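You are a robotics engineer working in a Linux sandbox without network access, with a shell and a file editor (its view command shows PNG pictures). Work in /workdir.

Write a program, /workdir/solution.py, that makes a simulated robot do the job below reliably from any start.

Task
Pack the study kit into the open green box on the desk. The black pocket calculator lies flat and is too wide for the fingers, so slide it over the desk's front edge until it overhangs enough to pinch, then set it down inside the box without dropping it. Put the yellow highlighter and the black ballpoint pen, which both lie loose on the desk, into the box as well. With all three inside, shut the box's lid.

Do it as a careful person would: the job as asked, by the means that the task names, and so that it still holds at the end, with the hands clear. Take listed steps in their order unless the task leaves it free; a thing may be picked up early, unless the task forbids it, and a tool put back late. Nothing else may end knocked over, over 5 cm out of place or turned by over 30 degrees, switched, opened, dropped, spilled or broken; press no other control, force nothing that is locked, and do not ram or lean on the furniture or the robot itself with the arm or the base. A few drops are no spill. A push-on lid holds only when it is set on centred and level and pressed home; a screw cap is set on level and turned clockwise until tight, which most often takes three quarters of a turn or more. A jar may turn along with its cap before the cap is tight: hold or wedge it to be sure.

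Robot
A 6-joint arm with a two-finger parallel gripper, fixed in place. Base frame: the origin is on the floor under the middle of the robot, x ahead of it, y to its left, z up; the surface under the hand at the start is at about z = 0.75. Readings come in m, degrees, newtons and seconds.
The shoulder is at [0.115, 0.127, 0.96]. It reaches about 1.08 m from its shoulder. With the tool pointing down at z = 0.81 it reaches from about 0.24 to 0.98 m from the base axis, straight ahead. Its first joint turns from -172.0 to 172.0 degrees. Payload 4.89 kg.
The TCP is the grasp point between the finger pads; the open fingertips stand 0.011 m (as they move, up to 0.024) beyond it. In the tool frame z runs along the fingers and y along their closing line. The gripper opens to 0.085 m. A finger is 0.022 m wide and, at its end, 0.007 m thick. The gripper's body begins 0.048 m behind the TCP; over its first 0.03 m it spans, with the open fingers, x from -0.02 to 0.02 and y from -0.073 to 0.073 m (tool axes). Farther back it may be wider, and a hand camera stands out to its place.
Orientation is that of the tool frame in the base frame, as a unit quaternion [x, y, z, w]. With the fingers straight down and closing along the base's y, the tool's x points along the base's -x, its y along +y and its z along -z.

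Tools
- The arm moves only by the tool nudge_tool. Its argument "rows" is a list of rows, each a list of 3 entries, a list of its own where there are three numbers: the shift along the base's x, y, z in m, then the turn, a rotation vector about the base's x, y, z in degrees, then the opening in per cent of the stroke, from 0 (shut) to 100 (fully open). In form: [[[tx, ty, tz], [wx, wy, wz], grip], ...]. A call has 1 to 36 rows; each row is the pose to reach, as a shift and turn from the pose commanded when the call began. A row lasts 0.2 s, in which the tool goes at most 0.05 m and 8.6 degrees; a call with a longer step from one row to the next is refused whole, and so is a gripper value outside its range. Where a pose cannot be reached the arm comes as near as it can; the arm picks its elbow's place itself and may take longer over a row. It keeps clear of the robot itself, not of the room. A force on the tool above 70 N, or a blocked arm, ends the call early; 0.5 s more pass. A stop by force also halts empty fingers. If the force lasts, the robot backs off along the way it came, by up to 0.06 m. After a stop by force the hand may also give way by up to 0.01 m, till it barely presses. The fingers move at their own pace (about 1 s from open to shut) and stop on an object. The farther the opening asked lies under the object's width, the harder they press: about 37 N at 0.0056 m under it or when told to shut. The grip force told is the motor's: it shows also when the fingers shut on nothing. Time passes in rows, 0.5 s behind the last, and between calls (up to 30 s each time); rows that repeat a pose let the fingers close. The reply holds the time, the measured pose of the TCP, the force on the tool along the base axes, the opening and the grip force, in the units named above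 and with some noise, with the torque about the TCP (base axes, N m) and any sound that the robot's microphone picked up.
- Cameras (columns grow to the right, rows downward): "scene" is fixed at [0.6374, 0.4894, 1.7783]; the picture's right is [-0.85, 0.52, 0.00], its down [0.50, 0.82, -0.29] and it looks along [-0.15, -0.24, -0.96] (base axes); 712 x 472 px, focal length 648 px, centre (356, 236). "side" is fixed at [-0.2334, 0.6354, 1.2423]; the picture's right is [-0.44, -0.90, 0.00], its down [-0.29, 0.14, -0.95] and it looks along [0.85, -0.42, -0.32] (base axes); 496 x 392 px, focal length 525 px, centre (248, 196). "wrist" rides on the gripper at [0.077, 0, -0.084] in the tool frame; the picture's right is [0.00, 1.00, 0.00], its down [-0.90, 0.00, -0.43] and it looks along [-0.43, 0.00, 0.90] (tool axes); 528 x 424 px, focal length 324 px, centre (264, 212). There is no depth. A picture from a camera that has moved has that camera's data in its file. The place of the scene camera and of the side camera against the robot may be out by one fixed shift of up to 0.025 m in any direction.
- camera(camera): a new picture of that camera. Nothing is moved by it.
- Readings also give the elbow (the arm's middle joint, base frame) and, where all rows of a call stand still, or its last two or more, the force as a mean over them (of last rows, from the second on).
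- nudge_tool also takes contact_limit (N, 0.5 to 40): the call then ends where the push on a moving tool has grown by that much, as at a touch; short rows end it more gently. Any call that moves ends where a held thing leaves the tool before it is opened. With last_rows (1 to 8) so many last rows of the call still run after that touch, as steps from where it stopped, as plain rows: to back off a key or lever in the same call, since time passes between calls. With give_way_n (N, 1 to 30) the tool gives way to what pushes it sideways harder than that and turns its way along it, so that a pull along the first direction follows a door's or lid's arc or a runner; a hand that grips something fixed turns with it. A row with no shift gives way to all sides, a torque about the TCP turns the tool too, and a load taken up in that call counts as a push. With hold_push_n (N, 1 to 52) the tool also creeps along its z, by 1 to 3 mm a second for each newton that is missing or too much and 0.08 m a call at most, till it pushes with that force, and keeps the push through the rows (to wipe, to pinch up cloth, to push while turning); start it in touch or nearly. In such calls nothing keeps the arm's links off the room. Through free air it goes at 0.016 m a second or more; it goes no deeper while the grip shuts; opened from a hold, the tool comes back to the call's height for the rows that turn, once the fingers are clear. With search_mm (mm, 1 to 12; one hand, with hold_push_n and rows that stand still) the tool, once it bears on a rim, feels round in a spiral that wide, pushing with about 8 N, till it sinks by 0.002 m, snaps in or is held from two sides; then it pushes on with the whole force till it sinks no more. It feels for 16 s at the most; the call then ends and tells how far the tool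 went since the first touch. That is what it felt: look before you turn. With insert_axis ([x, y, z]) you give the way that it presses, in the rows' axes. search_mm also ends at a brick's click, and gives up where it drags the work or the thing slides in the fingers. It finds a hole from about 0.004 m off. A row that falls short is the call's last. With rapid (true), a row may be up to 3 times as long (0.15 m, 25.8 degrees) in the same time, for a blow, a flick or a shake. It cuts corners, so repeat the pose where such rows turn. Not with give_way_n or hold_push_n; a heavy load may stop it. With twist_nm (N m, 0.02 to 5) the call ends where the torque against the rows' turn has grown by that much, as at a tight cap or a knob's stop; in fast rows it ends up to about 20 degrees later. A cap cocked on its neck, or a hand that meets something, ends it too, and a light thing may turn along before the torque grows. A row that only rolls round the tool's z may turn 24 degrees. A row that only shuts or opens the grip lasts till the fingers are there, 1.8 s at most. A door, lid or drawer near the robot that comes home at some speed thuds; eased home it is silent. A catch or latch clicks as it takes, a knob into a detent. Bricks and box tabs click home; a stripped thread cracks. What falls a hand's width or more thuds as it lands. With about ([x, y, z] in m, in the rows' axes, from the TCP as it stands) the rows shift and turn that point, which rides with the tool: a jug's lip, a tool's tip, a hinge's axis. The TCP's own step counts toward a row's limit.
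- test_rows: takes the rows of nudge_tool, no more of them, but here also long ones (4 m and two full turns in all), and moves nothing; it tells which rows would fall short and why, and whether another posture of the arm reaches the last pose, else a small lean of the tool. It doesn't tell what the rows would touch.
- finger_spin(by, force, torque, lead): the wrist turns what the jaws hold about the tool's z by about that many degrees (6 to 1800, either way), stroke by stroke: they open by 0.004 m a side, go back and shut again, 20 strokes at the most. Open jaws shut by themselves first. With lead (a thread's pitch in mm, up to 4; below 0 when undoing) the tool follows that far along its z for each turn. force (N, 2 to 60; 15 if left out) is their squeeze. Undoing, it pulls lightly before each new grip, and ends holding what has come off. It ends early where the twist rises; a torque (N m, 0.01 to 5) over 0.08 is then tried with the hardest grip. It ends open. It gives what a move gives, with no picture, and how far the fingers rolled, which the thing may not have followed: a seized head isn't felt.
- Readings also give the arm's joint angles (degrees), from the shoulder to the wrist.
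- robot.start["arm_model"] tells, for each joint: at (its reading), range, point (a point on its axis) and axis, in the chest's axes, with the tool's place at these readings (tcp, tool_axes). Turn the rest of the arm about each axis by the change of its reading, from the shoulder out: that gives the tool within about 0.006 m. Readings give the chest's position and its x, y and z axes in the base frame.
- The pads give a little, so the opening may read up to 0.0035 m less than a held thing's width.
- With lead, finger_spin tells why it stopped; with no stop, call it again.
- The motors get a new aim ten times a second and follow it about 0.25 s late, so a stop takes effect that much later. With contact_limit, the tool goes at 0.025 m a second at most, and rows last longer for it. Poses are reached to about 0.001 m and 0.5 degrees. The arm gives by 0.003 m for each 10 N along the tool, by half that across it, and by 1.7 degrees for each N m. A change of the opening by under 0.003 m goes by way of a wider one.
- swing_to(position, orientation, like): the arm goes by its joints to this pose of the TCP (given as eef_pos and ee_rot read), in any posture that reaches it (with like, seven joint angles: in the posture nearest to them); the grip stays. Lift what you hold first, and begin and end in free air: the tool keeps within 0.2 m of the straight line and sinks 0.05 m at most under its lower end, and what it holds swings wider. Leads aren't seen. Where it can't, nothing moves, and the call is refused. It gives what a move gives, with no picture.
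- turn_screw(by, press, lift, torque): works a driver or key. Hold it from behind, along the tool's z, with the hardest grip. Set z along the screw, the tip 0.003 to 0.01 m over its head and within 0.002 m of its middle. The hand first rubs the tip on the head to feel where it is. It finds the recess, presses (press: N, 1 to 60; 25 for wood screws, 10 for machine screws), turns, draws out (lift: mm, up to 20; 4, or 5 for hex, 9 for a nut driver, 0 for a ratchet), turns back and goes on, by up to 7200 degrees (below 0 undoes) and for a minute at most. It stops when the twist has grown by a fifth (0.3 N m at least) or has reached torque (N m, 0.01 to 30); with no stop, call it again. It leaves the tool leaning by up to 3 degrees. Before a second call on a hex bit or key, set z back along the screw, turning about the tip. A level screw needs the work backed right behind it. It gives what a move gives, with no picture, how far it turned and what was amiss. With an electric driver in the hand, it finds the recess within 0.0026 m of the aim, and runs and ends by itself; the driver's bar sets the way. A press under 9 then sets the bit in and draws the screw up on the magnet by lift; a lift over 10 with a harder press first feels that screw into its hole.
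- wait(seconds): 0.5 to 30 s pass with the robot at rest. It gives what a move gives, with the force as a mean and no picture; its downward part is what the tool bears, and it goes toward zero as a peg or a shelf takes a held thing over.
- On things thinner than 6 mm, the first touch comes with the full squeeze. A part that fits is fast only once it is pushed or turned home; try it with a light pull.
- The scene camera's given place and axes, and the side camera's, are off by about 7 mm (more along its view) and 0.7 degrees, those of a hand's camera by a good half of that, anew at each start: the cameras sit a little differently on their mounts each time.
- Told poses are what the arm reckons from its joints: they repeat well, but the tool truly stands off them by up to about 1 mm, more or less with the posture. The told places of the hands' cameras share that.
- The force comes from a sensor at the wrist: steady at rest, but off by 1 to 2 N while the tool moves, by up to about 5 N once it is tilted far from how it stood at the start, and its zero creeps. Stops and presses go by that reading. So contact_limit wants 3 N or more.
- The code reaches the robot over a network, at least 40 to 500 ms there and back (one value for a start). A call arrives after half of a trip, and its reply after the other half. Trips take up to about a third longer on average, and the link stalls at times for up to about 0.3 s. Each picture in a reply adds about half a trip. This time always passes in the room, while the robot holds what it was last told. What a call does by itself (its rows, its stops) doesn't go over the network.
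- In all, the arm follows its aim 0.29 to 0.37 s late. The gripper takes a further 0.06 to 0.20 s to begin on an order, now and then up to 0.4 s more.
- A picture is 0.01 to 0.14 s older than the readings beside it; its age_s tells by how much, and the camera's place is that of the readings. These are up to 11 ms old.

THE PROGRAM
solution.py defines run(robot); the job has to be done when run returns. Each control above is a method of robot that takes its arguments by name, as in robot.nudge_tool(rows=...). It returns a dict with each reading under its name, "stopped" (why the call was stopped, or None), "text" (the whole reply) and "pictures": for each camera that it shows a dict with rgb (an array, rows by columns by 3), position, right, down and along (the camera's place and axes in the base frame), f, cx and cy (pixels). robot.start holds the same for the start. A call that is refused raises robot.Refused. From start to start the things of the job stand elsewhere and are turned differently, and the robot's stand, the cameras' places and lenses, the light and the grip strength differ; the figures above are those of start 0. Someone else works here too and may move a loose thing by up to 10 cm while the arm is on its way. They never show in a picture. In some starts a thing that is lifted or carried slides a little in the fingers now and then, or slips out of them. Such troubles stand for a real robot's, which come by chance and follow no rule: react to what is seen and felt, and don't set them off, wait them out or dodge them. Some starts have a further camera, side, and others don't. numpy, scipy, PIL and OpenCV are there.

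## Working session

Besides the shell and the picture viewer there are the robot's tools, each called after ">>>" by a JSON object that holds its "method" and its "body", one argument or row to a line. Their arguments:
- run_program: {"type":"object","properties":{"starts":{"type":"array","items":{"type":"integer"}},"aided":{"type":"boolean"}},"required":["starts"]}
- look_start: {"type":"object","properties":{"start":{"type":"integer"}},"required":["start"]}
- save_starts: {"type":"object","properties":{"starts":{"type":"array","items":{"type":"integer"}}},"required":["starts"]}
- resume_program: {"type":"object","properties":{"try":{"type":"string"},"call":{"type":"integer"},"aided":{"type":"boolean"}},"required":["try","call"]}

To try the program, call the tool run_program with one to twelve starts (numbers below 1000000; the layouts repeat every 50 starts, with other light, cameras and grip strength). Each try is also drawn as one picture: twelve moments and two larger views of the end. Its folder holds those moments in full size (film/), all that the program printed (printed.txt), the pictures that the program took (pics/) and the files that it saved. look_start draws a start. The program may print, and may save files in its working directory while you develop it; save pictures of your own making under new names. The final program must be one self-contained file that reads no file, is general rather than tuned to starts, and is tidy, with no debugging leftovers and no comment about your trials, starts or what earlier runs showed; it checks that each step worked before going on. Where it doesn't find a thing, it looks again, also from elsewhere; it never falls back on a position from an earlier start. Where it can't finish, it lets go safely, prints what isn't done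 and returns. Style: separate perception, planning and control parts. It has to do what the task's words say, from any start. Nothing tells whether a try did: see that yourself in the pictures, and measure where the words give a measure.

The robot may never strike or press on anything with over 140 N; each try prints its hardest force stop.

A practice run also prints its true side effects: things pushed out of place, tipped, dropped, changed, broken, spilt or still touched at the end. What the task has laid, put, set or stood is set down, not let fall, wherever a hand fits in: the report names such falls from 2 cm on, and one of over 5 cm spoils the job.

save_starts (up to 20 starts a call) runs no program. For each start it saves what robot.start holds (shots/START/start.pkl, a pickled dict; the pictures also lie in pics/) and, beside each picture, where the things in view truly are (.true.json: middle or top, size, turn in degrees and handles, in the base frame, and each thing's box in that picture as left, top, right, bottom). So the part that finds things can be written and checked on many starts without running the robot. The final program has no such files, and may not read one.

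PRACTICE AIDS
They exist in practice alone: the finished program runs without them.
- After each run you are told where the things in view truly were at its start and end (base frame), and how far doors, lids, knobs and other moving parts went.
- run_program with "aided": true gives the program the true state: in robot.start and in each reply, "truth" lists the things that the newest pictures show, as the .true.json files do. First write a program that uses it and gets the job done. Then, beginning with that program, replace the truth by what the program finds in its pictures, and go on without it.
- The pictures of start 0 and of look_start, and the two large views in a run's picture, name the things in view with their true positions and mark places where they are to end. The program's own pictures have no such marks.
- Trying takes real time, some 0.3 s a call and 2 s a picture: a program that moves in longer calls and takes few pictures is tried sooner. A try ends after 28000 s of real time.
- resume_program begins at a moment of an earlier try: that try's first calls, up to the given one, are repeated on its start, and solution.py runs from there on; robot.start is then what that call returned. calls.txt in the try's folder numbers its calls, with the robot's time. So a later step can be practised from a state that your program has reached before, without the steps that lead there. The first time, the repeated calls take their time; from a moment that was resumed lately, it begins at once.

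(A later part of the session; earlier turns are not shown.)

```bash
cd /workdir; cat > dev/mont.py <<'E'
import sys,cv2,numpy as np
def mont(files,out,cols=3,w=None,labels=None):
    ims=[cv2.imread(f) if isinstance(f,str) else f for f in files]
    if w: ims=[cv2.resize(i,(w,int(w*ims[0].shape[0]/ims[0].shape[1])),interpolation=cv2.INTER_AREA) for i in ims]
    H=max(i.shape[0] for i in ims);W=max(i.shape[1] for i in ims)
    rows=(len(ims)+cols-1)//cols
    M=np.zeros((rows*H,cols*W,3),np.uint8)
    for k,i in enumerate(ims):
        M[k//cols*H:k//cols*H+i.shape[0],k%cols*W:k%cols*W+i.shape[1]]=i
        if labels: cv2.putText(M,str(labels[k]),(k%cols*W+3,k//cols*H+16),0,0.55,(0,255,255),1)
    cv2.imwrite(out,M)
if __name__=='__main__':
    mont(sys.argv[4:],sys.argv[1],int(sys.argv[2]),int(sys.argv[3]) or None,[f[-34:] for f in sys.argv[4:]])
E
python3 dev/mont.py dev/m1.png 3 640 $(for i in 1 2 3 4 6 9 14 19 29 34 37 38; do echo shots/$i/pics/000_scene.png; done)
python3 dev/mont.py dev/m2.png 4 0 $(for i in 1 2 3 5 7 8 9 23 31 34 36 37; do echo shots/$i/pics/000_wrist.png; done)
python3 - <<'E'
import pickle
for i in range(40):
    s=pickle.load(open(f'/workdir/shots/{i}/start.pkl','rb'))
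    print(i,s['ee_rot'],s['joint angles'],s['chest position'],[(k,p['rgb'].shape,p['f']) for k,p in s['pictures'].items()])
E
```

```text
0 [0.001, 1.0, 0.0, 0.0] [-23.5, 7.9, 0.0, 79.6, 87.5, 90.0, -23.5] [-0.0001, -0.0001, 0.9599] [('scene', (472, 712, 3), 648.4), ('wrist', (424, 528, 3), 323.6), ('side', (392, 496, 3), 525.3)]
1 [-0.001, 1.0, 0.0, 0.002] [6.2, -8.2, 0.0, 91.4, 83.4, 90.0, 6.2] [-0.0001, 0.0001, 0.9601] [('scene', (472, 712, 3), 648.4), ('wrist', (424, 528, 3), 323.6), ('side', (392, 496, 3), 538.5)]
2 [0.0, 1.0, -0.001, 0.001] [-22.2, -15.3, 0.0, 94.2, 78.9, 90.0, -22.3] [-0.0, 0.0001, 0.9601] [('scene', (472, 712, 3), 600.5), ('wrist', (424, 528, 3), 323.6), ('side', (392, 496, 3), 449.4)]
3 [0.001, 1.0, 0.0, 0.0] [53.6, 3.8, 0.0, 80.7, 84.5, 90.0, 53.7] [0.0001, -0.0001, 0.9602] [('scene', (472, 712, 3), 625.8), ('wrist', (424, 528, 3), 323.6), ('side', (392, 496, 3), 538.5)]
4 [-0.003, 1.0, -0.001, -0.002] [-23.6, -1.1, 0.0, 88.3, 87.0, 90.1, -23.9] [-0.0001, -0.0001, 0.96] [('scene', (472, 712, 3), 618.8), ('wrist', (424, 528, 3), 323.6), ('side', (392, 496, 3), 533.9)]
5 [0.0, 1.0, 0.0, 0.0] [24.3, -11.4, 0.0, 103.6, 92.2, 90.0, 24.3] [-0.0, -0.0, 0.9601] [('scene', (472, 712, 3), 529.7), ('wrist', (424, 528, 3), 323.6), ('side', (392, 496, 3), 443.0)]
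6 [0.0, 1.0, 0.0, 0.0] [-11.9, 2.7, 0.0, 85.7, 88.4, 90.0, -11.9] [0.0, 0.0001, 0.96] [('scene', (472, 712, 3), 639.9), ('wrist', (424, 528, 3), 323.6), ('side', (392, 496, 3), 524.9)]
7 [0.001, 1.0, 0.0, 0.001] [4.0, -1.6, 0.0, 93.8, 92.2, 90.0, 4.0] [-0.0002, -0.0, 0.96] [('scene', (472, 712, 3), 648.4), ('wrist', (424, 528, 3), 323.6), ('side', (392, 496, 3), 487.7)]
8 [0.0, 1.0, 0.0, 0.0] [26.4, -11.5, 0.0, 100.0, 88.5, 90.0, 26.3] [-0.0001, 0.0001, 0.9601] [('scene', (472, 712, 3), 521.7), ('wrist', (424, 528, 3), 323.6), ('side', (392, 496, 3), 392.4)]
9 [0.0, 1.0, 0.0, 0.0] [8.4, -18.8, 0.0, 105.3, 86.5, 90.1, 8.5] [-0.0, 0.0, 0.9599] [('scene', (472, 712, 3), 515.0), ('wrist', (424, 528, 3), 323.6), ('side', (392, 496, 3), 410.5)]
10 [0.001, 1.0, 0.001, 0.0] [-37.3, -0.4, 0.0, 83.5, 83.0, 89.9, -37.2] [0.0, 0.0, 0.9601] [('scene', (472, 712, 3), 648.4), ('wrist', (424, 528, 3), 323.6), ('side', (392, 496, 3), 485.5)]
11 [0.0, 1.0, 0.0, 0.0] [61.8, -3.7, 0.0, 90.5, 86.7, 90.0, 61.7] [-0.0001, -0.0, 0.9601] [('scene', (472, 712, 3), 493.6), ('wrist', (424, 528, 3), 323.6), ('side', (392, 496, 3), 538.5)]
12 [0.001, 1.0, -0.001, 0.002] [-35.2, -0.6, 0.0, 84.2, 83.8, 90.0, -35.0] [-0.0001, -0.0001, 0.96] [('scene', (472, 712, 3), 437.8), ('wrist', (424, 528, 3), 323.6), ('side', (392, 496, 3), 477.3)]
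13 [0.0, 1.0, 0.0, 0.001] [-13.1, -6.8, 0.0, 98.6, 91.8, 89.9, -13.0] [0.0, 0.0, 0.9602] [('scene', (472, 712, 3), 616.7), ('wrist', (424, 528, 3), 323.6), ('side', (392, 496, 3), 454.6)]
14 [-0.001, 1.0, 0.0, 0.001] [-6.1, -1.2, 0.0, 92.1, 90.9, 90.0, -6.2] [-0.0, -0.0002, 0.96] [('scene', (472, 712, 3), 629.5), ('wrist', (424, 528, 3), 323.6), ('side', (392, 496, 3), 526.4)]
15 [0.0, 1.0, 0.0, 0.0] [-11.1, 0.8, 0.0, 85.0, 85.9, 90.0, -11.1] [0.0002, 0.0001, 0.96] [('scene', (472, 712, 3), 648.4), ('wrist', (424, 528, 3), 323.6), ('side', (392, 496, 3), 477.3)]
16 [0.001, 1.0, 0.0, 0.0] [56.2, -10.9, 0.0, 92.3, 81.3, 90.0, 56.3] [-0.0001, -0.0, 0.96] [('scene', (472, 712, 3), 648.4), ('wrist', (424, 528, 3), 323.6), ('side', (392, 496, 3), 538.5)]
17 [0.0, 1.0, 0.001, 0.001] [-1.0, -7.3, 0.0, 87.9, 80.7, 89.9, -1.1] [0.0001, -0.0001, 0.9598] [('scene', (472, 712, 3), 495.4), ('wrist', (424, 528, 3), 323.6), ('side', (392, 496, 3), 437.0)]
18 [0.0, 1.0, 0.001, 0.001] [-23.8, 9.6, 0.0, 85.2, 94.9, 89.9, -23.8] [0.0002, -0.0001, 0.96] [('scene', (472, 712, 3), 553.8), ('wrist', (424, 528, 3), 323.6), ('side', (392, 496, 3), 432.4)]
19 [0.0, 1.0, 0.0, 0.0] [-8.4, 10.4, 0.0, 82.5, 92.9, 90.0, -8.4] [0.0001, -0.0, 0.9599] [('scene', (472, 712, 3), 648.4), ('wrist', (424, 528, 3), 323.6), ('side', (392, 496, 3), 511.7)]
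20 [0.0, 1.0, 0.0, 0.0] [50.2, 2.8, 0.0, 90.4, 93.2, 90.0, 50.1] [0.0, -0.0001, 0.96] [('scene', (472, 712, 3), 450.4), ('wrist', (424, 528, 3), 323.6), ('side', (392, 496, 3), 398.3)]
21 [0.0, 1.0, 0.001, -0.001] [-2.5, 3.7, 0.0, 81.8, 85.4, 89.9, -2.5] [0.0001, -0.0002, 0.9599] [('scene', (472, 712, 3), 648.4), ('wrist', (424, 528, 3), 323.6), ('side', (392, 496, 3), 476.0)]
22 [-0.001, 1.0, -0.001, 0.0] [-20.9, -12.8, 0.0, 95.9, 83.2, 90.1, -21.0] [-0.0, -0.0001, 0.96] [('scene', (472, 712, 3), 443.6), ('wrist', (424, 528, 3), 323.6), ('side', (392, 496, 3), 538.5)]
23 [0.0, 1.0, -0.001, 0.0] [43.1, 9.5, 0.0, 80.3, 89.8, 90.1, 43.1] [0.0001, 0.0002, 0.96] [('scene', (472, 712, 3), 449.2), ('wrist', (424, 528, 3), 323.6), ('side', (392, 496, 3), 538.5)]
24 [0.0, 1.0, 0.0, 0.0] [-15.9, -1.3, 0.0, 88.7, 87.4, 90.0, -15.9] [0.0002, -0.0, 0.9601] [('scene', (472, 712, 3), 615.5), ('wrist', (424, 528, 3), 323.6), ('side', (392, 496, 3), 452.6)]
25 [0.0, 1.0, 0.0, 0.001] [48.7, -1.7, 0.0, 92.6, 90.9, 90.1, 48.7] [-0.0002, 0.0002, 0.9601] [('scene', (472, 712, 3), 410.5), ('wrist', (424, 528, 3), 323.6), ('side', (392, 496, 3), 538.5)]
26 [-0.001, 1.0, -0.001, 0.001] [-1.0, -8.6, 0.0, 94.6, 86.1, 90.1, -1.0] [-0.0001, 0.0002, 0.9599] [('scene', (472, 712, 3), 470.4), ('wrist', (424, 528, 3), 323.6), ('side', (392, 496, 3), 504.1)]
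27 [0.0, 1.0, 0.0, 0.0] [-30.3, -4.1, 0.0, 89.7, 85.6, 90.0, -30.3] [-0.0, 0.0, 0.9598] [('scene', (472, 712, 3), 525.5), ('wrist', (424, 528, 3), 323.6), ('side', (392, 496, 3), 431.8)]
28 [0.0, 1.0, 0.0, 0.0] [-28.3, -0.4, 0.0, 80.5, 80.2, 90.0, -28.3] [0.0001, 0.0001, 0.9599] [('scene', (472, 712, 3), 481.4), ('wrist', (424, 528, 3), 323.6), ('side', (392, 496, 3), 422.1)]
29 [0.0, 1.0, 0.0, -0.001] [65.4, 6.3, 0.0, 83.7, 90.0, 90.0, 65.4] [-0.0001, 0.0, 0.9597] [('scene', (472, 712, 3), 536.8), ('wrist', (424, 528, 3), 323.6), ('side', (392, 496, 3), 403.9)]
30 [0.001, 1.0, -0.001, 0.0] [62.9, 3.5, 0.0, 78.3, 81.7, 90.0, 63.0] [0.0, -0.0002, 0.9601] [('scene', (472, 712, 3), 467.2), ('wrist', (424, 528, 3), 323.6), ('side', (392, 496, 3), 391.2)]
31 [-0.002, 1.0, 0.0, -0.002] [39.6, 2.0, 0.0, 90.2, 92.0, 89.9, 39.4] [0.0001, 0.0001, 0.96] [('scene', (472, 712, 3), 449.1), ('wrist', (424, 528, 3), 323.6), ('side', (392, 496, 3), 538.5)]
32 [0.0, 1.0, 0.001, 0.0] [26.5, -15.5, 0.0, 95.4, 79.9, 89.9, 26.5] [0.0001, -0.0001, 0.9602] [('scene', (472, 712, 3), 465.3), ('wrist', (424, 528, 3), 323.6), ('side', (392, 496, 3), 510.2)]
33 [0.001, 1.0, 0.0, 0.001] [18.9, -10.3, 0.0, 102.3, 92.1, 90.0, 19.0] [0.0001, -0.0001, 0.96] [('scene', (472, 712, 3), 648.4), ('wrist', (424, 528, 3), 323.6), ('side', (392, 496, 3), 508.3)]
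34 [0.0, 1.0, 0.0, 0.001] [21.9, -2.8, 0.0, 95.0, 92.4, 90.0, 21.9] [0.0, -0.0001, 0.9601] [('scene', (472, 712, 3), 524.8), ('wrist', (424, 528, 3), 323.6), ('side', (392, 496, 3), 517.5)]
35 [0.0, 1.0, 0.0, 0.0] [-10.9, -12.4, 0.0, 93.2, 80.8, 90.0, -10.9] [-0.0001, -0.0, 0.9602] [('scene', (472, 712, 3), 646.8), ('wrist', (424, 528, 3), 323.6), ('side', (392, 496, 3), 532.5)]
36 [0.0, 1.0, -0.001, 0.0] [29.0, 1.1, 0.0, 83.3, 84.4, 90.1, 29.0] [0.0001, -0.0002, 0.9599] [('scene', (472, 712, 3), 466.9), ('wrist', (424, 528, 3), 323.6), ('side', (392, 496, 3), 519.1)]
37 [0.0, 1.0, 0.0, 0.0] [3.9, 1.9, 0.0, 92.5, 94.4, 90.0, 3.9] [-0.0, 0.0, 0.9598] [('scene', (472, 712, 3), 648.4), ('wrist', (424, 528, 3), 323.6), ('side', (392, 496, 3), 538.5)]
38 [0.0, 1.0, 0.0, 0.0] [-21.3, -1.2, 0.0, 92.9, 91.6, 90.0, -21.2] [-0.0001, 0.0, 0.9601] [('scene', (472, 712, 3), 463.6), ('wrist', (424, 528, 3), 323.6), ('side', (392, 496, 3), 484.4)]
39 [0.0, 1.0, 0.0, 0.0] [3.6, 3.1, 0.0, 87.9, 90.9, 90.0, 3.6] [0.0, -0.0, 0.9599] [('scene', (472, 712, 3), 648.4), ('wrist', (424, 528, 3), 323.6), ('side', (392, 496, 3), 433.6)]
```

View /workdir/dev/m1.png

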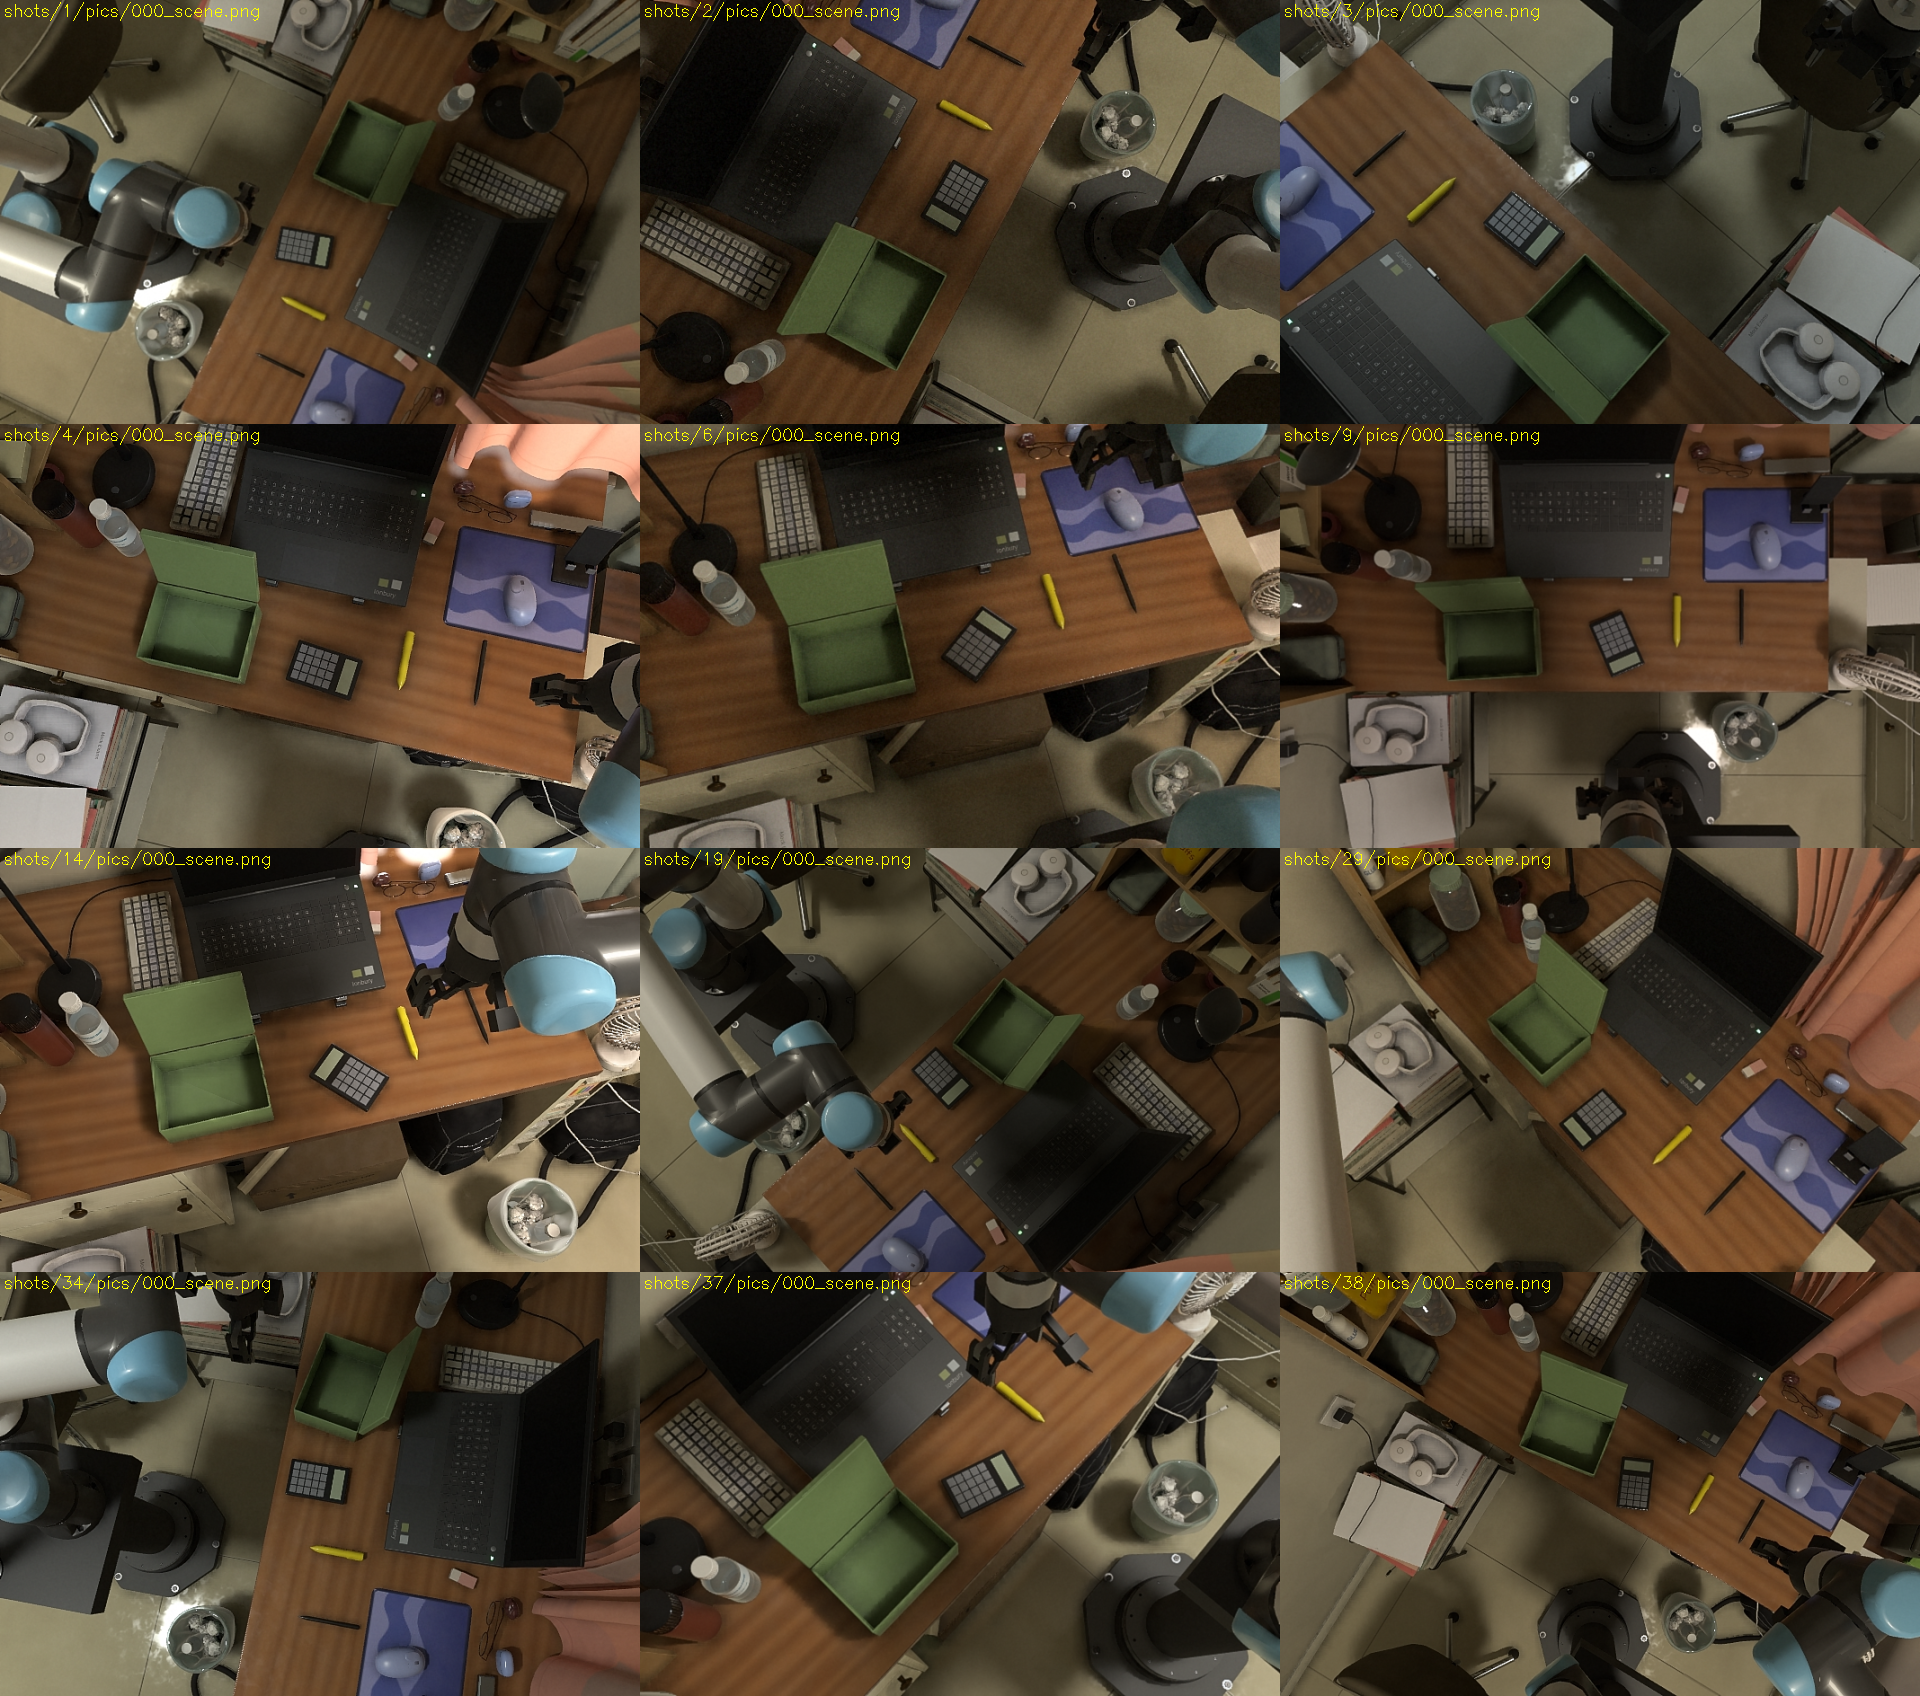

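View /workdir/dev/m2.png

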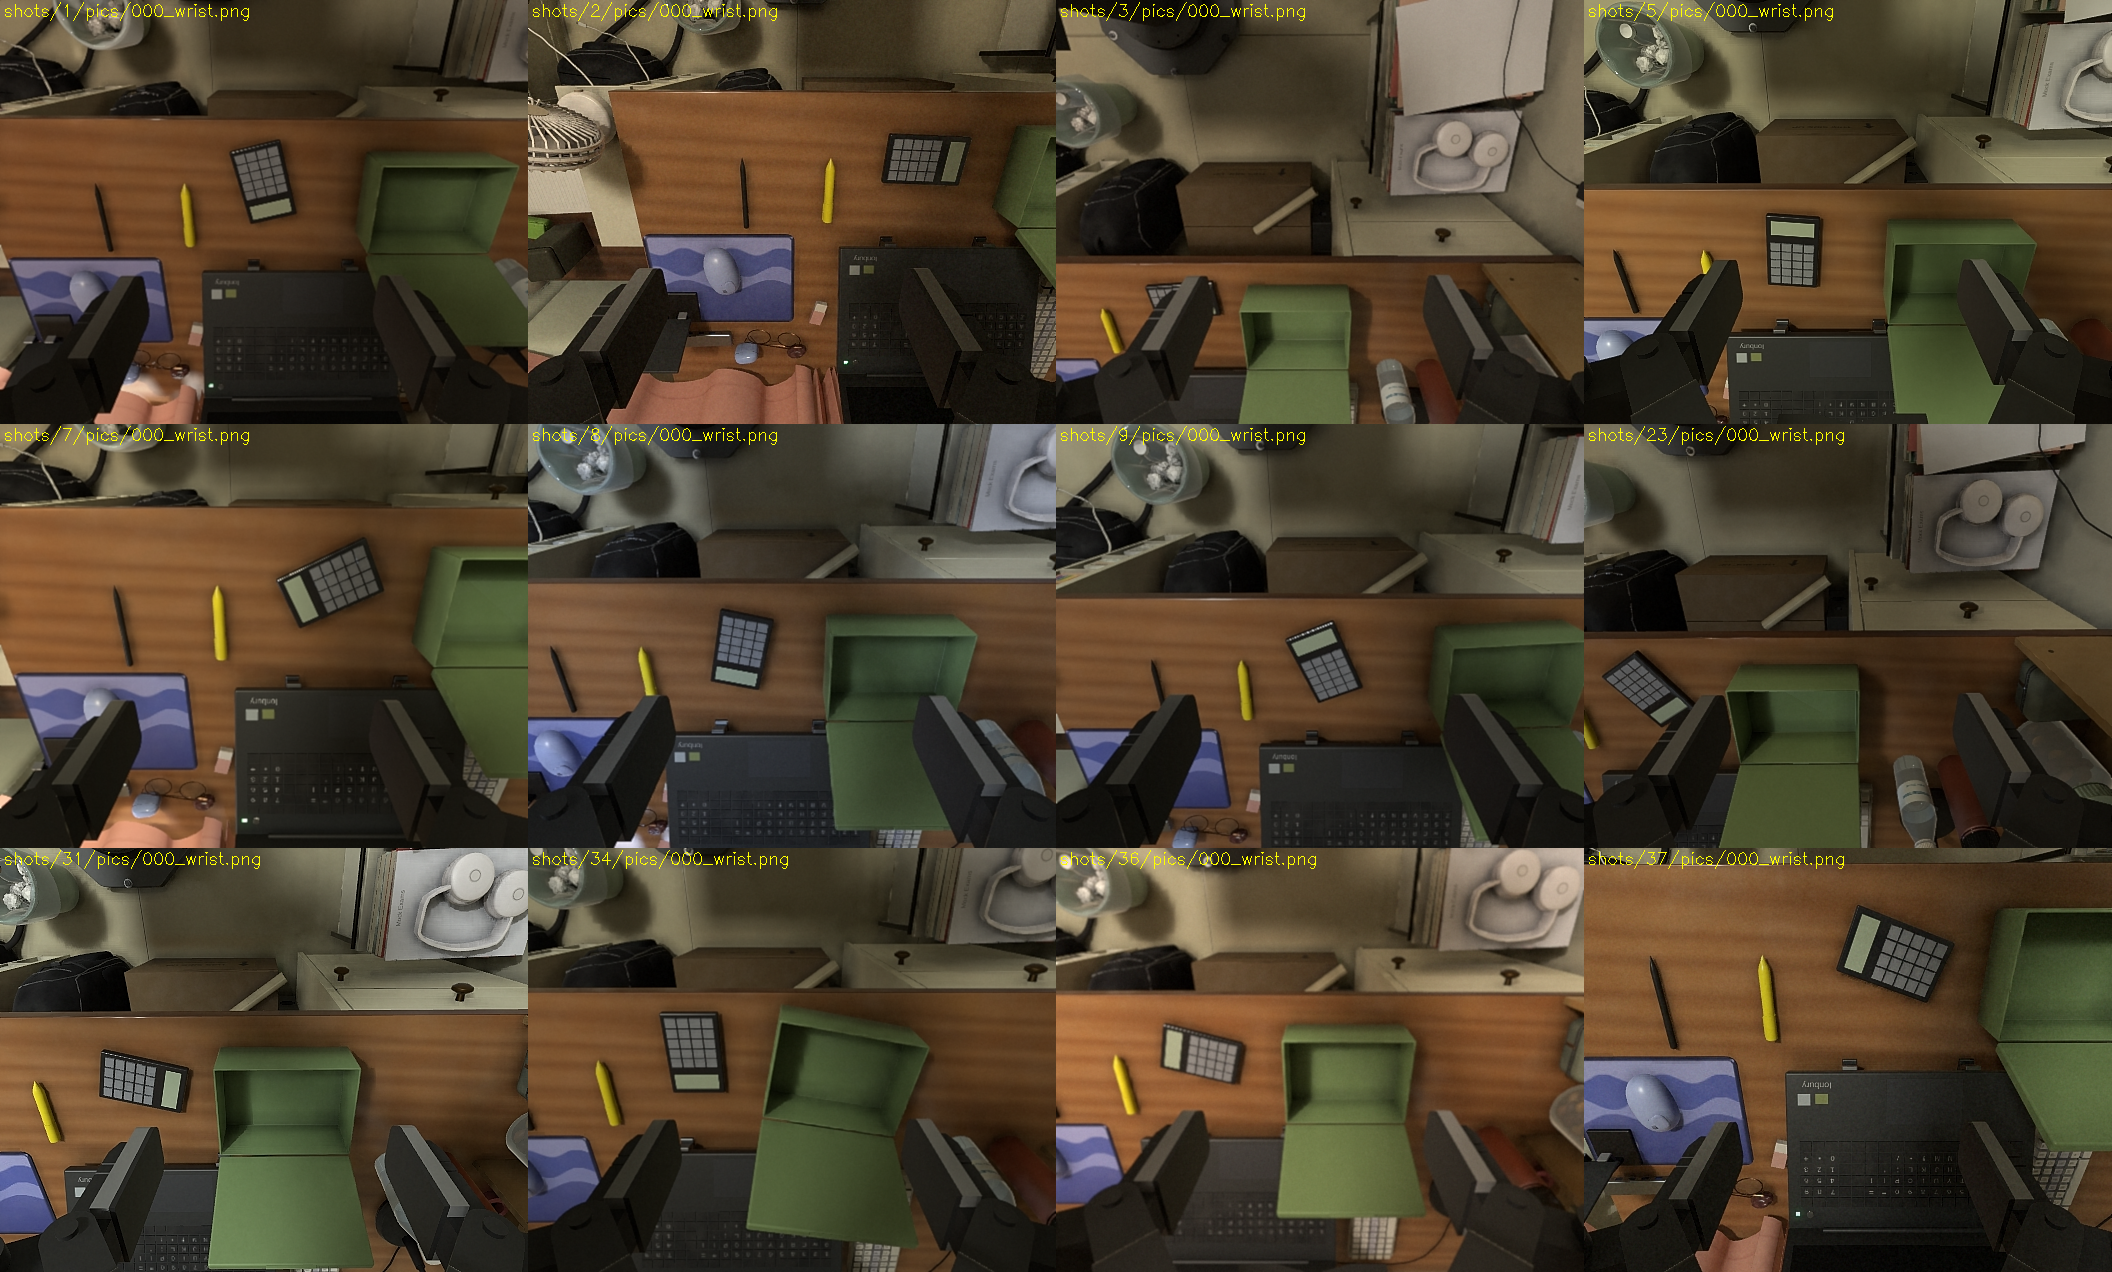

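```bash
cd /workdir; cat > dev/kin.py <<'E'
import pickle,numpy as np
from scipy.spatial.transform import Rotation as Rot
from scipy.optimize import least_squares
s=pickle.load(open('/workdir/shots/0/start.pkl','rb'));M=s['arm_model'];C=np.array(s['chest position'])
def fk(q,all=False):
    R=np.eye(3);t=np.zeros(3);pts=[]
    for i in range(7):
        a=np.array(M['axis'][i]);p=np.array(M['point'][i])
        pts.append(R@p+t+C)
        r=Rot.from_rotvec(a*np.radians(q[i]-M['at'][i])).as_matrix()
        t=t+R@(p-r@p);R=R@r
    if all: return pts
    return R@np.array(M['tcp'])+t+C,R@np.array(M['tool_axes']).T
def ik(p,R,q0):
    def f(x):
        q=np.insert(x,2,0);P,Q=fk(q)
        return np.r_[P-p,0.3*Rot.from_matrix(Q@R.T).as_rotvec()]
    r=least_squares(f,np.delete(np.array(q0,float),2),x_scale=50)
    return np.insert(r.x,2,0),np.linalg.norm(r.fun)
def side(pitch,yaw,cam):
    a,b=np.radians([pitch,yaw]);z=np.array([np.cos(a)*np.cos(b),np.cos(a)*np.sin(b),-np.sin(a)]);x=cam*np.array([-np.sin(b),np.cos(b),0])
    return np.c_[x,np.cross(z,x),z]
if __name__=='__main__':
    np.set_printoptions(precision=2,suppress=True,linewidth=200)
    for x,y in[(0.41,0.14),(0.41,0.22),(0.46,0.2),(0.51,0.14),(0.51,0.27)]:
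        for name,q in(('norm',[10,20,0,120,150,90,-80]),('flip',[10,30,0,120,0,-90,90])):
            for pitch in(60,45,30,20,10,0):
                q,e=ik(np.array([x,y,0.756+0.085*np.sin(np.radians(pitch))]),side(pitch,0,1),q)
                P=fk(q,True)
                print(x,y,name,pitch,q.round(0),round(e,4),'elbow',P[3],'w1',P[4])
E
python3 dev/kin.py
```

```text
0.41 0.14 norm 60 [  2.  11.   0. 160. 201.  91.  91.] 0.0 elbow [0.14 0.01 1.38] w1 [0.21 0.01 0.99]
0.41 0.14 norm 45 [  2.  45.   0. 164. 254.  91.  91.] 0.0 elbow [0.36 0.02 1.26] w1 [0.17 0.01 0.92]
0.41 0.14 norm 30 [  2.  76.   0. 158. 294.  92.  91.] 0.0 elbow [0.47 0.02 1.07] w1 [0.16 0.01 0.83]
0.41 0.14 norm 20 [  3.  86.   0. 151. 307.  93.  91.] 0.0 elbow [0.48 0.03 0.99] w1 [0.15 0.01 0.77]
0.41 0.14 norm 10 [  3.  93.   0. 142. 315.  93.  91.] 0.0 elbow [0.48 0.03 0.94] w1 [0.16 0.01 0.71]
0.41 0.14 norm 0 [  3.  98.   0. 133. 321.  93.  90.] 0.0 elbow [0.48 0.03 0.9 ] w1 [0.17 0.01 0.66]
0.41 0.14 flip 60 [  2.   8.   0. 130. -12. -91. -89.] 0.0 elbow [0.12 0.01 1.38] w1 [0.38 0.02 1.09]
0.41 0.14 flip 45 [  2.   5.   0. 141.  11. -91. -89.] 0.0 elbow [0.1  0.01 1.38] w1 [0.31 0.02 1.06]
0.41 0.14 flip 30 [  2.  10.   0. 152.  42. -92. -89.] 0.0 elbow [0.13 0.01 1.38] w1 [0.26 0.02 1.01]
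0.41 0.14 flip 20 [  3.  22.   0. 157.  69. -93. -89.] 0.0 elbow [0.22 0.01 1.35] w1 [0.22 0.01 0.96]
0.41 0.14 flip 10 [  3.  43.   0. 160. 103. -93. -89.] 0.0 elbow [0.35 0.02 1.27] w1 [0.2  0.01 0.91]
0.41 0.14 flip 0 [  3.  65.   0. 159. 133. -93. -90.] 0.0 elbow [0.44 0.03 1.14] w1 [0.17 0.01 0.86]
0.41 0.22 norm 60 [ 19.  14.   0. 152. 195.  99. 107.] 0.0 elbow [0.16 0.04 1.37] w1 [0.25 0.07 0.99]
0.41 0.22 norm 45 [ 23.  36.   0. 155. 233. 106. 106.] 0.0 elbow [0.29 0.1  1.3 ] w1 [0.22 0.07 0.92]
0.41 0.22 norm 30 [ 27.  60.   0. 150. 267. 113. 104.] 0.0 elbow [0.38 0.17 1.17] w1 [0.21 0.08 0.84]
0.41 0.22 norm 20 [ 29.  72.   0. 144. 283. 117. 101.] 0.0 elbow [0.41 0.2  1.09] w1 [0.21 0.09 0.78]
0.41 0.22 norm 10 [ 30.  80.   0. 136. 295. 120.  96.] 0.0 elbow [0.42 0.22 1.03] w1 [0.22 0.1  0.71]
0.41 0.22 norm 0 [ 31.  87.   0. 127. 304. 121.  90.] 0.0 elbow [0.42 0.22 0.98] w1 [0.23 0.11 0.66]
0.41 0.22 flip 60 [ 19.  14.   0. 122. -15. -99. -73.] 0.0 elbow [0.16 0.04 1.37] w1 [0.41 0.13 1.09]
0.41 0.22 flip 45 [  23.   13.    0.  131.    7. -106.  -74.] 0.0 elbow [0.15 0.04 1.37] w1 [0.36 0.13 1.06]
0.41 0.22 flip 30 [  27.   17.    0.  140.   35. -113.  -76.] 0.0 elbow [0.17 0.06 1.37] w1 [0.31 0.13 1.  ]
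0.41 0.22 flip 20 [  29.   25.    0.  144.   57. -117.  -79.] 0.0 elbow [0.21 0.09 1.35] w1 [0.28 0.13 0.96]
0.41 0.22 flip 10 [  30.   36.    0.  147.   82. -120.  -84.] 0.0 elbow [0.27 0.13 1.3 ] w1 [0.25 0.12 0.91]
0.41 0.22 flip 0 [  31.   51.    0.  148.  109. -121.  -90.] 0.0 elbow [0.34 0.17 1.23] w1 [0.23 0.11 0.86]
0.46 0.2 norm 60 [ 13.  17.   0. 147. 193.  96. 101.] 0.0 elbow [0.18 0.03 1.37] w1 [0.28 0.06 0.99]
0.46 0.2 norm 45 [ 15.  35.   0. 151. 230. 101. 101.] 0.0 elbow [0.29 0.07 1.31] w1 [0.25 0.06 0.92]
0.46 0.2 norm 30 [ 17.  58.   0. 148. 264. 105.  99.] 0.0 elbow [0.4  0.11 1.19] w1 [0.24 0.06 0.83]
0.46 0.2 norm 20 [ 19.  70.   0. 142. 281. 108.  97.] 0.0 elbow [0.43 0.13 1.11] w1 [0.24 0.07 0.77]
0.46 0.2 norm 10 [ 20.  79.   0. 135. 293. 109.  94.] 0.0 elbow [0.45 0.15 1.04] w1 [0.25 0.07 0.71]
0.46 0.2 norm 0 [ 20.  86.   0. 126. 302. 110.  90.] 0.0 elbow [0.46 0.15 0.99] w1 [0.26 0.08 0.66]
0.46 0.2 flip 60 [ 13.  17.   0. 118. -16. -96. -79.] 0.0 elbow [0.18 0.03 1.37] w1 [0.45 0.1  1.09]
0.46 0.2 flip 45 [  15.   15.    0.  128.    7. -101.  -79.] 0.0 elbow [0.16 0.04 1.37] w1 [0.39 0.1  1.06]
0.46 0.2 flip 30 [  17.   18.    0.  138.   35. -105.  -81.] 0.0 elbow [0.19 0.05 1.36] w1 [0.34 0.09 1.01]
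0.46 0.2 flip 20 [  19.   25.    0.  143.   57. -108.  -83.] 0.0 elbow [0.23 0.06 1.34] w1 [0.31 0.09 0.96]
0.46 0.2 flip 10 [  20.   36.    0.  146.   81. -109.  -86.] 0.0 elbow [0.29 0.09 1.3 ] w1 [0.28 0.09 0.91]
0.46 0.2 flip 0 [  20.   50.    0.  146.  106. -110.  -90.] 0.0 elbow [0.36 0.12 1.23] w1 [0.26 0.08 0.86]
0.51 0.14 norm 60 [  1.  18.   0. 145. 193.  91.  91.] 0.0 elbow [0.19 0.01 1.36] w1 [0.3  0.01 0.99]
0.51 0.14 norm 45 [  1.  35.   0. 150. 230.  91.  91.] 0.0 elbow [0.3  0.01 1.31] w1 [0.27 0.01 0.92]
0.51 0.14 norm 30 [  1.  57.   0. 147. 265.  91.  91.] 0.0 elbow [0.42 0.02 1.19] w1 [0.25 0.01 0.83]
0.51 0.14 norm 20 [  2.  70.   0. 142. 282.  91.  91.] 0.0 elbow [0.46 0.02 1.11] w1 [0.25 0.01 0.77]
0.51 0.14 norm 10 [  2.  79.   0. 135. 294.  92.  90.] 0.0 elbow [0.48 0.02 1.04] w1 [0.26 0.01 0.71]
0.51 0.14 norm 0 [  2.  87.   0. 126. 303.  92.  90.] 0.0 elbow [0.48 0.02 0.99] w1 [0.27 0.01 0.66]
0.51 0.14 flip 60 [  1.  19.   0. 115. -16. -91. -89.] 0.0 elbow [0.2  0.01 1.36] w1 [0.48 0.01 1.09]
0.51 0.14 flip 45 [  1.  16.   0. 127.   8. -91. -89.] 0.0 elbow [0.17 0.01 1.37] w1 [0.41 0.01 1.06]
0.51 0.14 flip 30 [  1.  18.   0. 138.  36. -91. -89.] 0.0 elbow [0.19 0.01 1.36] w1 [0.35 0.01 1.01]
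0.51 0.14 flip 20 [  2.  25.   0. 143.  58. -91. -89.] 0.0 elbow [0.24 0.01 1.35] w1 [0.32 0.01 0.96]
0.51 0.14 flip 10 [  2.  36.   0. 146.  83. -92. -90.] 0.0 elbow [0.31 0.01 1.3 ] w1 [0.29 0.01 0.91]
0.51 0.14 flip 0 [  2.  50.   0. 147. 107. -92. -90.] 0.0 elbow [0.39 0.02 1.23] w1 [0.27 0.01 0.86]
0.51 0.27 norm 60 [ 21.  23.   0. 134. 185. 100. 108.] 0.0 elbow [0.21 0.06 1.35] w1 [0.35 0.12 0.99]
0.51 0.27 norm 45 [ 24.  35.   0. 138. 215. 107. 107.] 0.0 elbow [0.28 0.1  1.31] w1 [0.32 0.12 0.92]
0.51 0.27 norm 30 [ 27.  52.   0. 136. 245. 113. 104.] 0.0 elbow [0.35 0.16 1.22] w1 [0.31 0.13 0.84]
0.51 0.27 norm 20 [ 28.  62.   0. 131. 261. 116. 100.] 0.0 elbow [0.39 0.18 1.16] w1 [0.31 0.14 0.78]
0.51 0.27 norm 10 [ 29.  72.   0. 124. 275. 118.  95.] 0.0 elbow [0.41 0.2  1.09] w1 [0.32 0.15 0.71]
0.51 0.27 norm 0 [ 29.  80.   0. 116. 286. 119.  90.] 0.0 elbow [0.42 0.21 1.03] w1 [0.33 0.16 0.66]
0.51 0.27 flip 60 [  21.   27.    0.  103.  -22. -100.  -72.] 0.0 elbow [0.24 0.08 1.34] w1 [0.52 0.18 1.09]
0.51 0.27 flip 45 [  24.   25.    0.  114.    1. -107.  -73.] 0.0 elbow [0.22 0.08 1.35] w1 [0.46 0.18 1.05]
0.51 0.27 flip 30 [  27.   26.    0.  123.   26. -113.  -76.] 0.0 elbow [0.23 0.09 1.34] w1 [0.41 0.18 1.  ]
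0.51 0.27 flip 20 [  28.   31.    0.  128.   46. -116.  -80.] 0.0 elbow [0.25 0.11 1.32] w1 [0.38 0.18 0.96]
0.51 0.27 flip 10 [  29.   38.    0.  131.   68. -118.  -85.] 0.0 elbow [0.28 0.13 1.3 ] w1 [0.35 0.17 0.91]
0.51 0.27 flip 0 [  29.   47.    0.  133.   90. -119.  -90.] 0.0 elbow [0.33 0.16 1.25] w1 [0.33 0.16 0.86]
```

```bash
cd /workdir; cat > dev/k2.py <<'E'
from kin import *
np.set_printoptions(precision=2,suppress=True,linewidth=200)
for x,y in[(0.45,0.2),(0.55,0.2),(0.6,-0.15),(0.75,-0.15),(0.52,0.4),(0.66,0.5),(0.78,0.5)]:
    for pitch in (90,70,55):
        q=[10,30,0,90,-40,-90,-90]
        o=[]
        for z in(0.77,0.85,0.92,1.0):
            q,e=ik(np.array([x,y,z]),side(pitch,0,1),q)
            o.append(str(q[[0,1,3,4,5]].round(0).astype(int))+('!' if e>1e-3 else ''))
        print(x,y,pitch,*o)
E
cd dev; python3 k2.py
cat > /workdir/dev/lib.py <<'E'
import numpy as np, pickle
from scipy.spatial.transform import Rotation as Rot
def side(pitch,yaw,cam=1):
    a,b=np.radians([pitch,yaw]);z=np.array([np.cos(a)*np.cos(b),np.cos(a)*np.sin(b),-np.sin(a)]);x=cam*np.array([-np.sin(b),np.cos(b),0])
    return np.c_[x,np.cross(z,x),z]
def down(yaw=0,tilt=0):
    return Rot.from_euler('z',yaw,degrees=True).as_matrix()@Rot.from_euler('y',tilt,degrees=True).as_matrix()@np.diag([-1.,1,-1])
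class Arm:
    def __init__(s,robot):
        s.r=robot;s.last=robot.start;s.sync();s.g=min(100,s.last['grip_width']/0.085*100);s.n=0
    def sync(s):
        s.p=np.array(s.last['eef_pos']);s.R=Rot.from_quat(s.last['ee_rot']).as_matrix()
    def rows(s,poses,g,v=0.04,w=8,hold=0):
        out=[];p0,R0=s.p,s.R
        for p,R in poses:
            p=np.array(p,float);rv=Rot.from_matrix(R@R0.T).as_rotvec()
            n=int(max(1,np.ceil(np.linalg.norm(p-p0)/v),np.ceil(np.degrees(np.linalg.norm(rv))/w)))
            for k in range(1,n+1):
                Rk=Rot.from_rotvec(rv*k/n).as_matrix()@R0
                out.append([list(map(float,p0+(p-p0)*k/n-s.p)),list(map(float,Rot.from_matrix(Rk@s.R.T).as_rotvec(degrees=True))),float(g)])
            p0,R0=p,R
        return out+[out[-1]]*hold
    def go(s,p=None,R=None,g=None,v=0.04,w=8,hold=0,via=[],**k):
        p=s.p if p is None else np.array(p,float);R=s.R if R is None else R
        if g is not None:s.g=g
        s.last=s.r.nudge_tool(rows=s.rows(via+[(p,R)],s.g,v,w,hold),**k)
        s.p,s.R=p,R
        if s.last['stopped']: s.sync()
        s.show('go %s'%p.round(4));return s.last
    def show(s,t):
        l=s.last;print(t,'t',l['time'],l['eef_pos'],'F',l['contact_force'],'M',l['moment'],'w',l['grip_width'],l['grip_force'],'q',l['joint angles'],l['stopped'],l.get('sound'))
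    def swing(s,p,R,like):
        s.last=s.r.swing_to(position=list(map(float,p)),orientation=list(map(float,Rot.from_matrix(R).as_quat())),like=like);s.sync();s.show('swing')
    def pic(s,c='wrist'):
        r=s.r.camera(camera=c);s.n+=1
        for t in r.get('truth',[]):
            if t['name'] in('calculator','keepsake box lid'):print('   truth',t['name'],t['centre'],t.get('yaw'),t.get('tilt'),t.get('now'))
        return r
def thing(r,n):
    return [t for t in r['truth'] if t['name']==n and 'centre' in t][0]
E
cat /workdir/dev/lib.py - > /workdir/solution.py <<'E'
def run(robot):
    a=Arm(robot)
    r=a.go([0.5,0.2,1.1],down(0,10));print(r['text'],r.keys(),r['pictures'].keys())
    r=a.pic();print(r['text'])
    c=thing(r,'calculator');c0=np.array(c['centre']);yaw=c['yaw']
    a.go([c0[0],c0[1],0.9],down(yaw),g=60);a.pic()
    a.go([c0[0],c0[1],0.795],hold=2);a.pic()
    r=a.go([c0[0],c0[1],0.77],v=0.002,contact_limit=4);print(r['text'])
    a.go(hold=2)
    r=a.go(hold=8,hold_push_n=6);print(r['text']);a.pic();a.pic('side')
    a.sync()
    r=a.go(R=down(0),w=4,hold_push_n=6);a.pic();a.sync()
    r=a.go(a.p+[-0.085,0,0],v=0.01,hold_push_n=6);a.pic();a.sync()
    a.go(a.p+[0,0,0.1]);a.pic();a.pic('side');a.pic('scene')
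    a.go([0.45,0.15,1.1],down(-90))
    a.swing([0.5,0.15,1.1],side(20,0),[0,0,0,120,30,-90,-90]);a.pic('side');a.pic('scene')
    a.go([0.42,0.22,0.9],side(0,0))
    for y in(0.1,0.14,0.18,0.22,0.26):
        print(y,robot.test_rows(rows=a.rows([([0.40,y,0.85],side(0,0))]+[([x,y,0.756],side(0,0)) for x in(0.4,0.39,0.38,0.37,0.36,0.35,0.34)],50,v=1))['text'])
    a.go([0.37,0.22,0.756],via=[([0.37,0.22,0.85],a.R)]);a.pic();a.pic('side');a.pic('scene')
E
```

```text
0.45 0.2 90 [  9  37 101 -42 -90] [  9  29  98 -52 -90] [  9  24  94 -62 -90] [  9  20  88 -73 -90]
0.45 0.2 70 [ 12  27 115 -19 -94] [ 12  19 111 -30 -94] [ 12  13 107 -41 -94] [ 12   8  99 -53 -94]
0.45 0.2 55 [ 14  22 125   1 -98] [ 14  12 121 -12 -98] [ 14   6 116 -24 -98] [ 14   1 109 -36 -98]
0.55 0.2 90 [  8  46  83 -52 -90] [  8  40  80 -60 -90] [  8  36  76 -69 -90] [  8  32  69 -79 -90]
0.55 0.2 70 [  9  36  99 -26 -93] [  9  29  96 -36 -93] [  9  24  91 -45 -93] [  9  20  84 -56 -93]
0.55 0.2 55 [ 10  30 110  -5 -96] [ 10  22 107 -16 -96] [ 10  17 103 -26 -96] [ 10  12  96 -38 -96]
0.6 -0.15 90 [-29  49  76 -55 -90] [-29  44  73 -63 -90] [-29  40  69 -72 -90] [-29  37  61 -82 -90]
0.6 -0.15 70 [-34  39  93 -31 -79] [-34  32  90 -41 -79] [-34  28  86 -49 -79] [-34  25  79 -60 -79]
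0.6 -0.15 55 [-39  34 105 -12 -69] [-39  26 102 -23 -69] [-39  21  98 -32 -69] [-39  17  91 -43 -69]
0.75 -0.15 90 [-23  73  27 -80 -90] [-23  71  20 -89 -90] [ -23   76    0 -104  -90]! [ -24   70    0 -108  -90]!
0.75 -0.15 70 [-26  56  60 -46 -81] [-26  51  56 -55 -81] [-26  49  50 -63 -81] [-26  48  41 -74 -81]
0.75 -0.15 55 [-29  48  76 -24 -74] [-29  43  73 -32 -74] [-29  39  69 -41 -74] [-29  36  61 -51 -74]
0.52 0.4 90 [ 28  56  63 -61 -90] [ 28  51  60 -69 -90] [ 28  47  55 -77 -90] [ 28  46  47 -88 -90]
0.52 0.4 70 [  33   47   79  -38 -101] [  33   41   76  -46 -101] [  33   37   71  -55 -101] [  33   34   63  -65 -101]
0.52 0.4 55 [  36   42   89  -20 -110] [  36   36   86  -29 -110] [  36   32   82  -37 -110] [  36   28   75  -48 -110]
0.66 0.5 90 [ 29  86   0 -89 -89]! [ 29  81   0 -94 -89]! [ 29  76   0 -97 -89]! [  28   70    0 -101  -88]!
0.66 0.5 70 [  33   76   19  -68 -101] [  33   77    6  -80 -101] [  33   75    0  -87 -101]! [  33   69    0  -90 -100]!
0.66 0.5 55 [  36   64   45  -42 -110] [  36   60   41  -50 -110] [  36   58   34  -58 -110] [  36   61   18  -72 -110]
0.78 0.5 90 [ 24  86   0 -80 -88]! [ 24  81   0 -85 -87]! [ 24  76   0 -88 -87]! [ 24  71   0 -91 -87]!
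0.78 0.5 70 [ 28  85   0 -69 -98]! [ 27  80   0 -74 -97]! [ 27  75   0 -77 -97]! [ 27  70   0 -80 -97]!
0.78 0.5 55 [  30   86    0  -61 -106]! [  30   80    0  -65 -106]! [  30   76    0  -68 -106]! [  30   71    0  -71 -105]!
```

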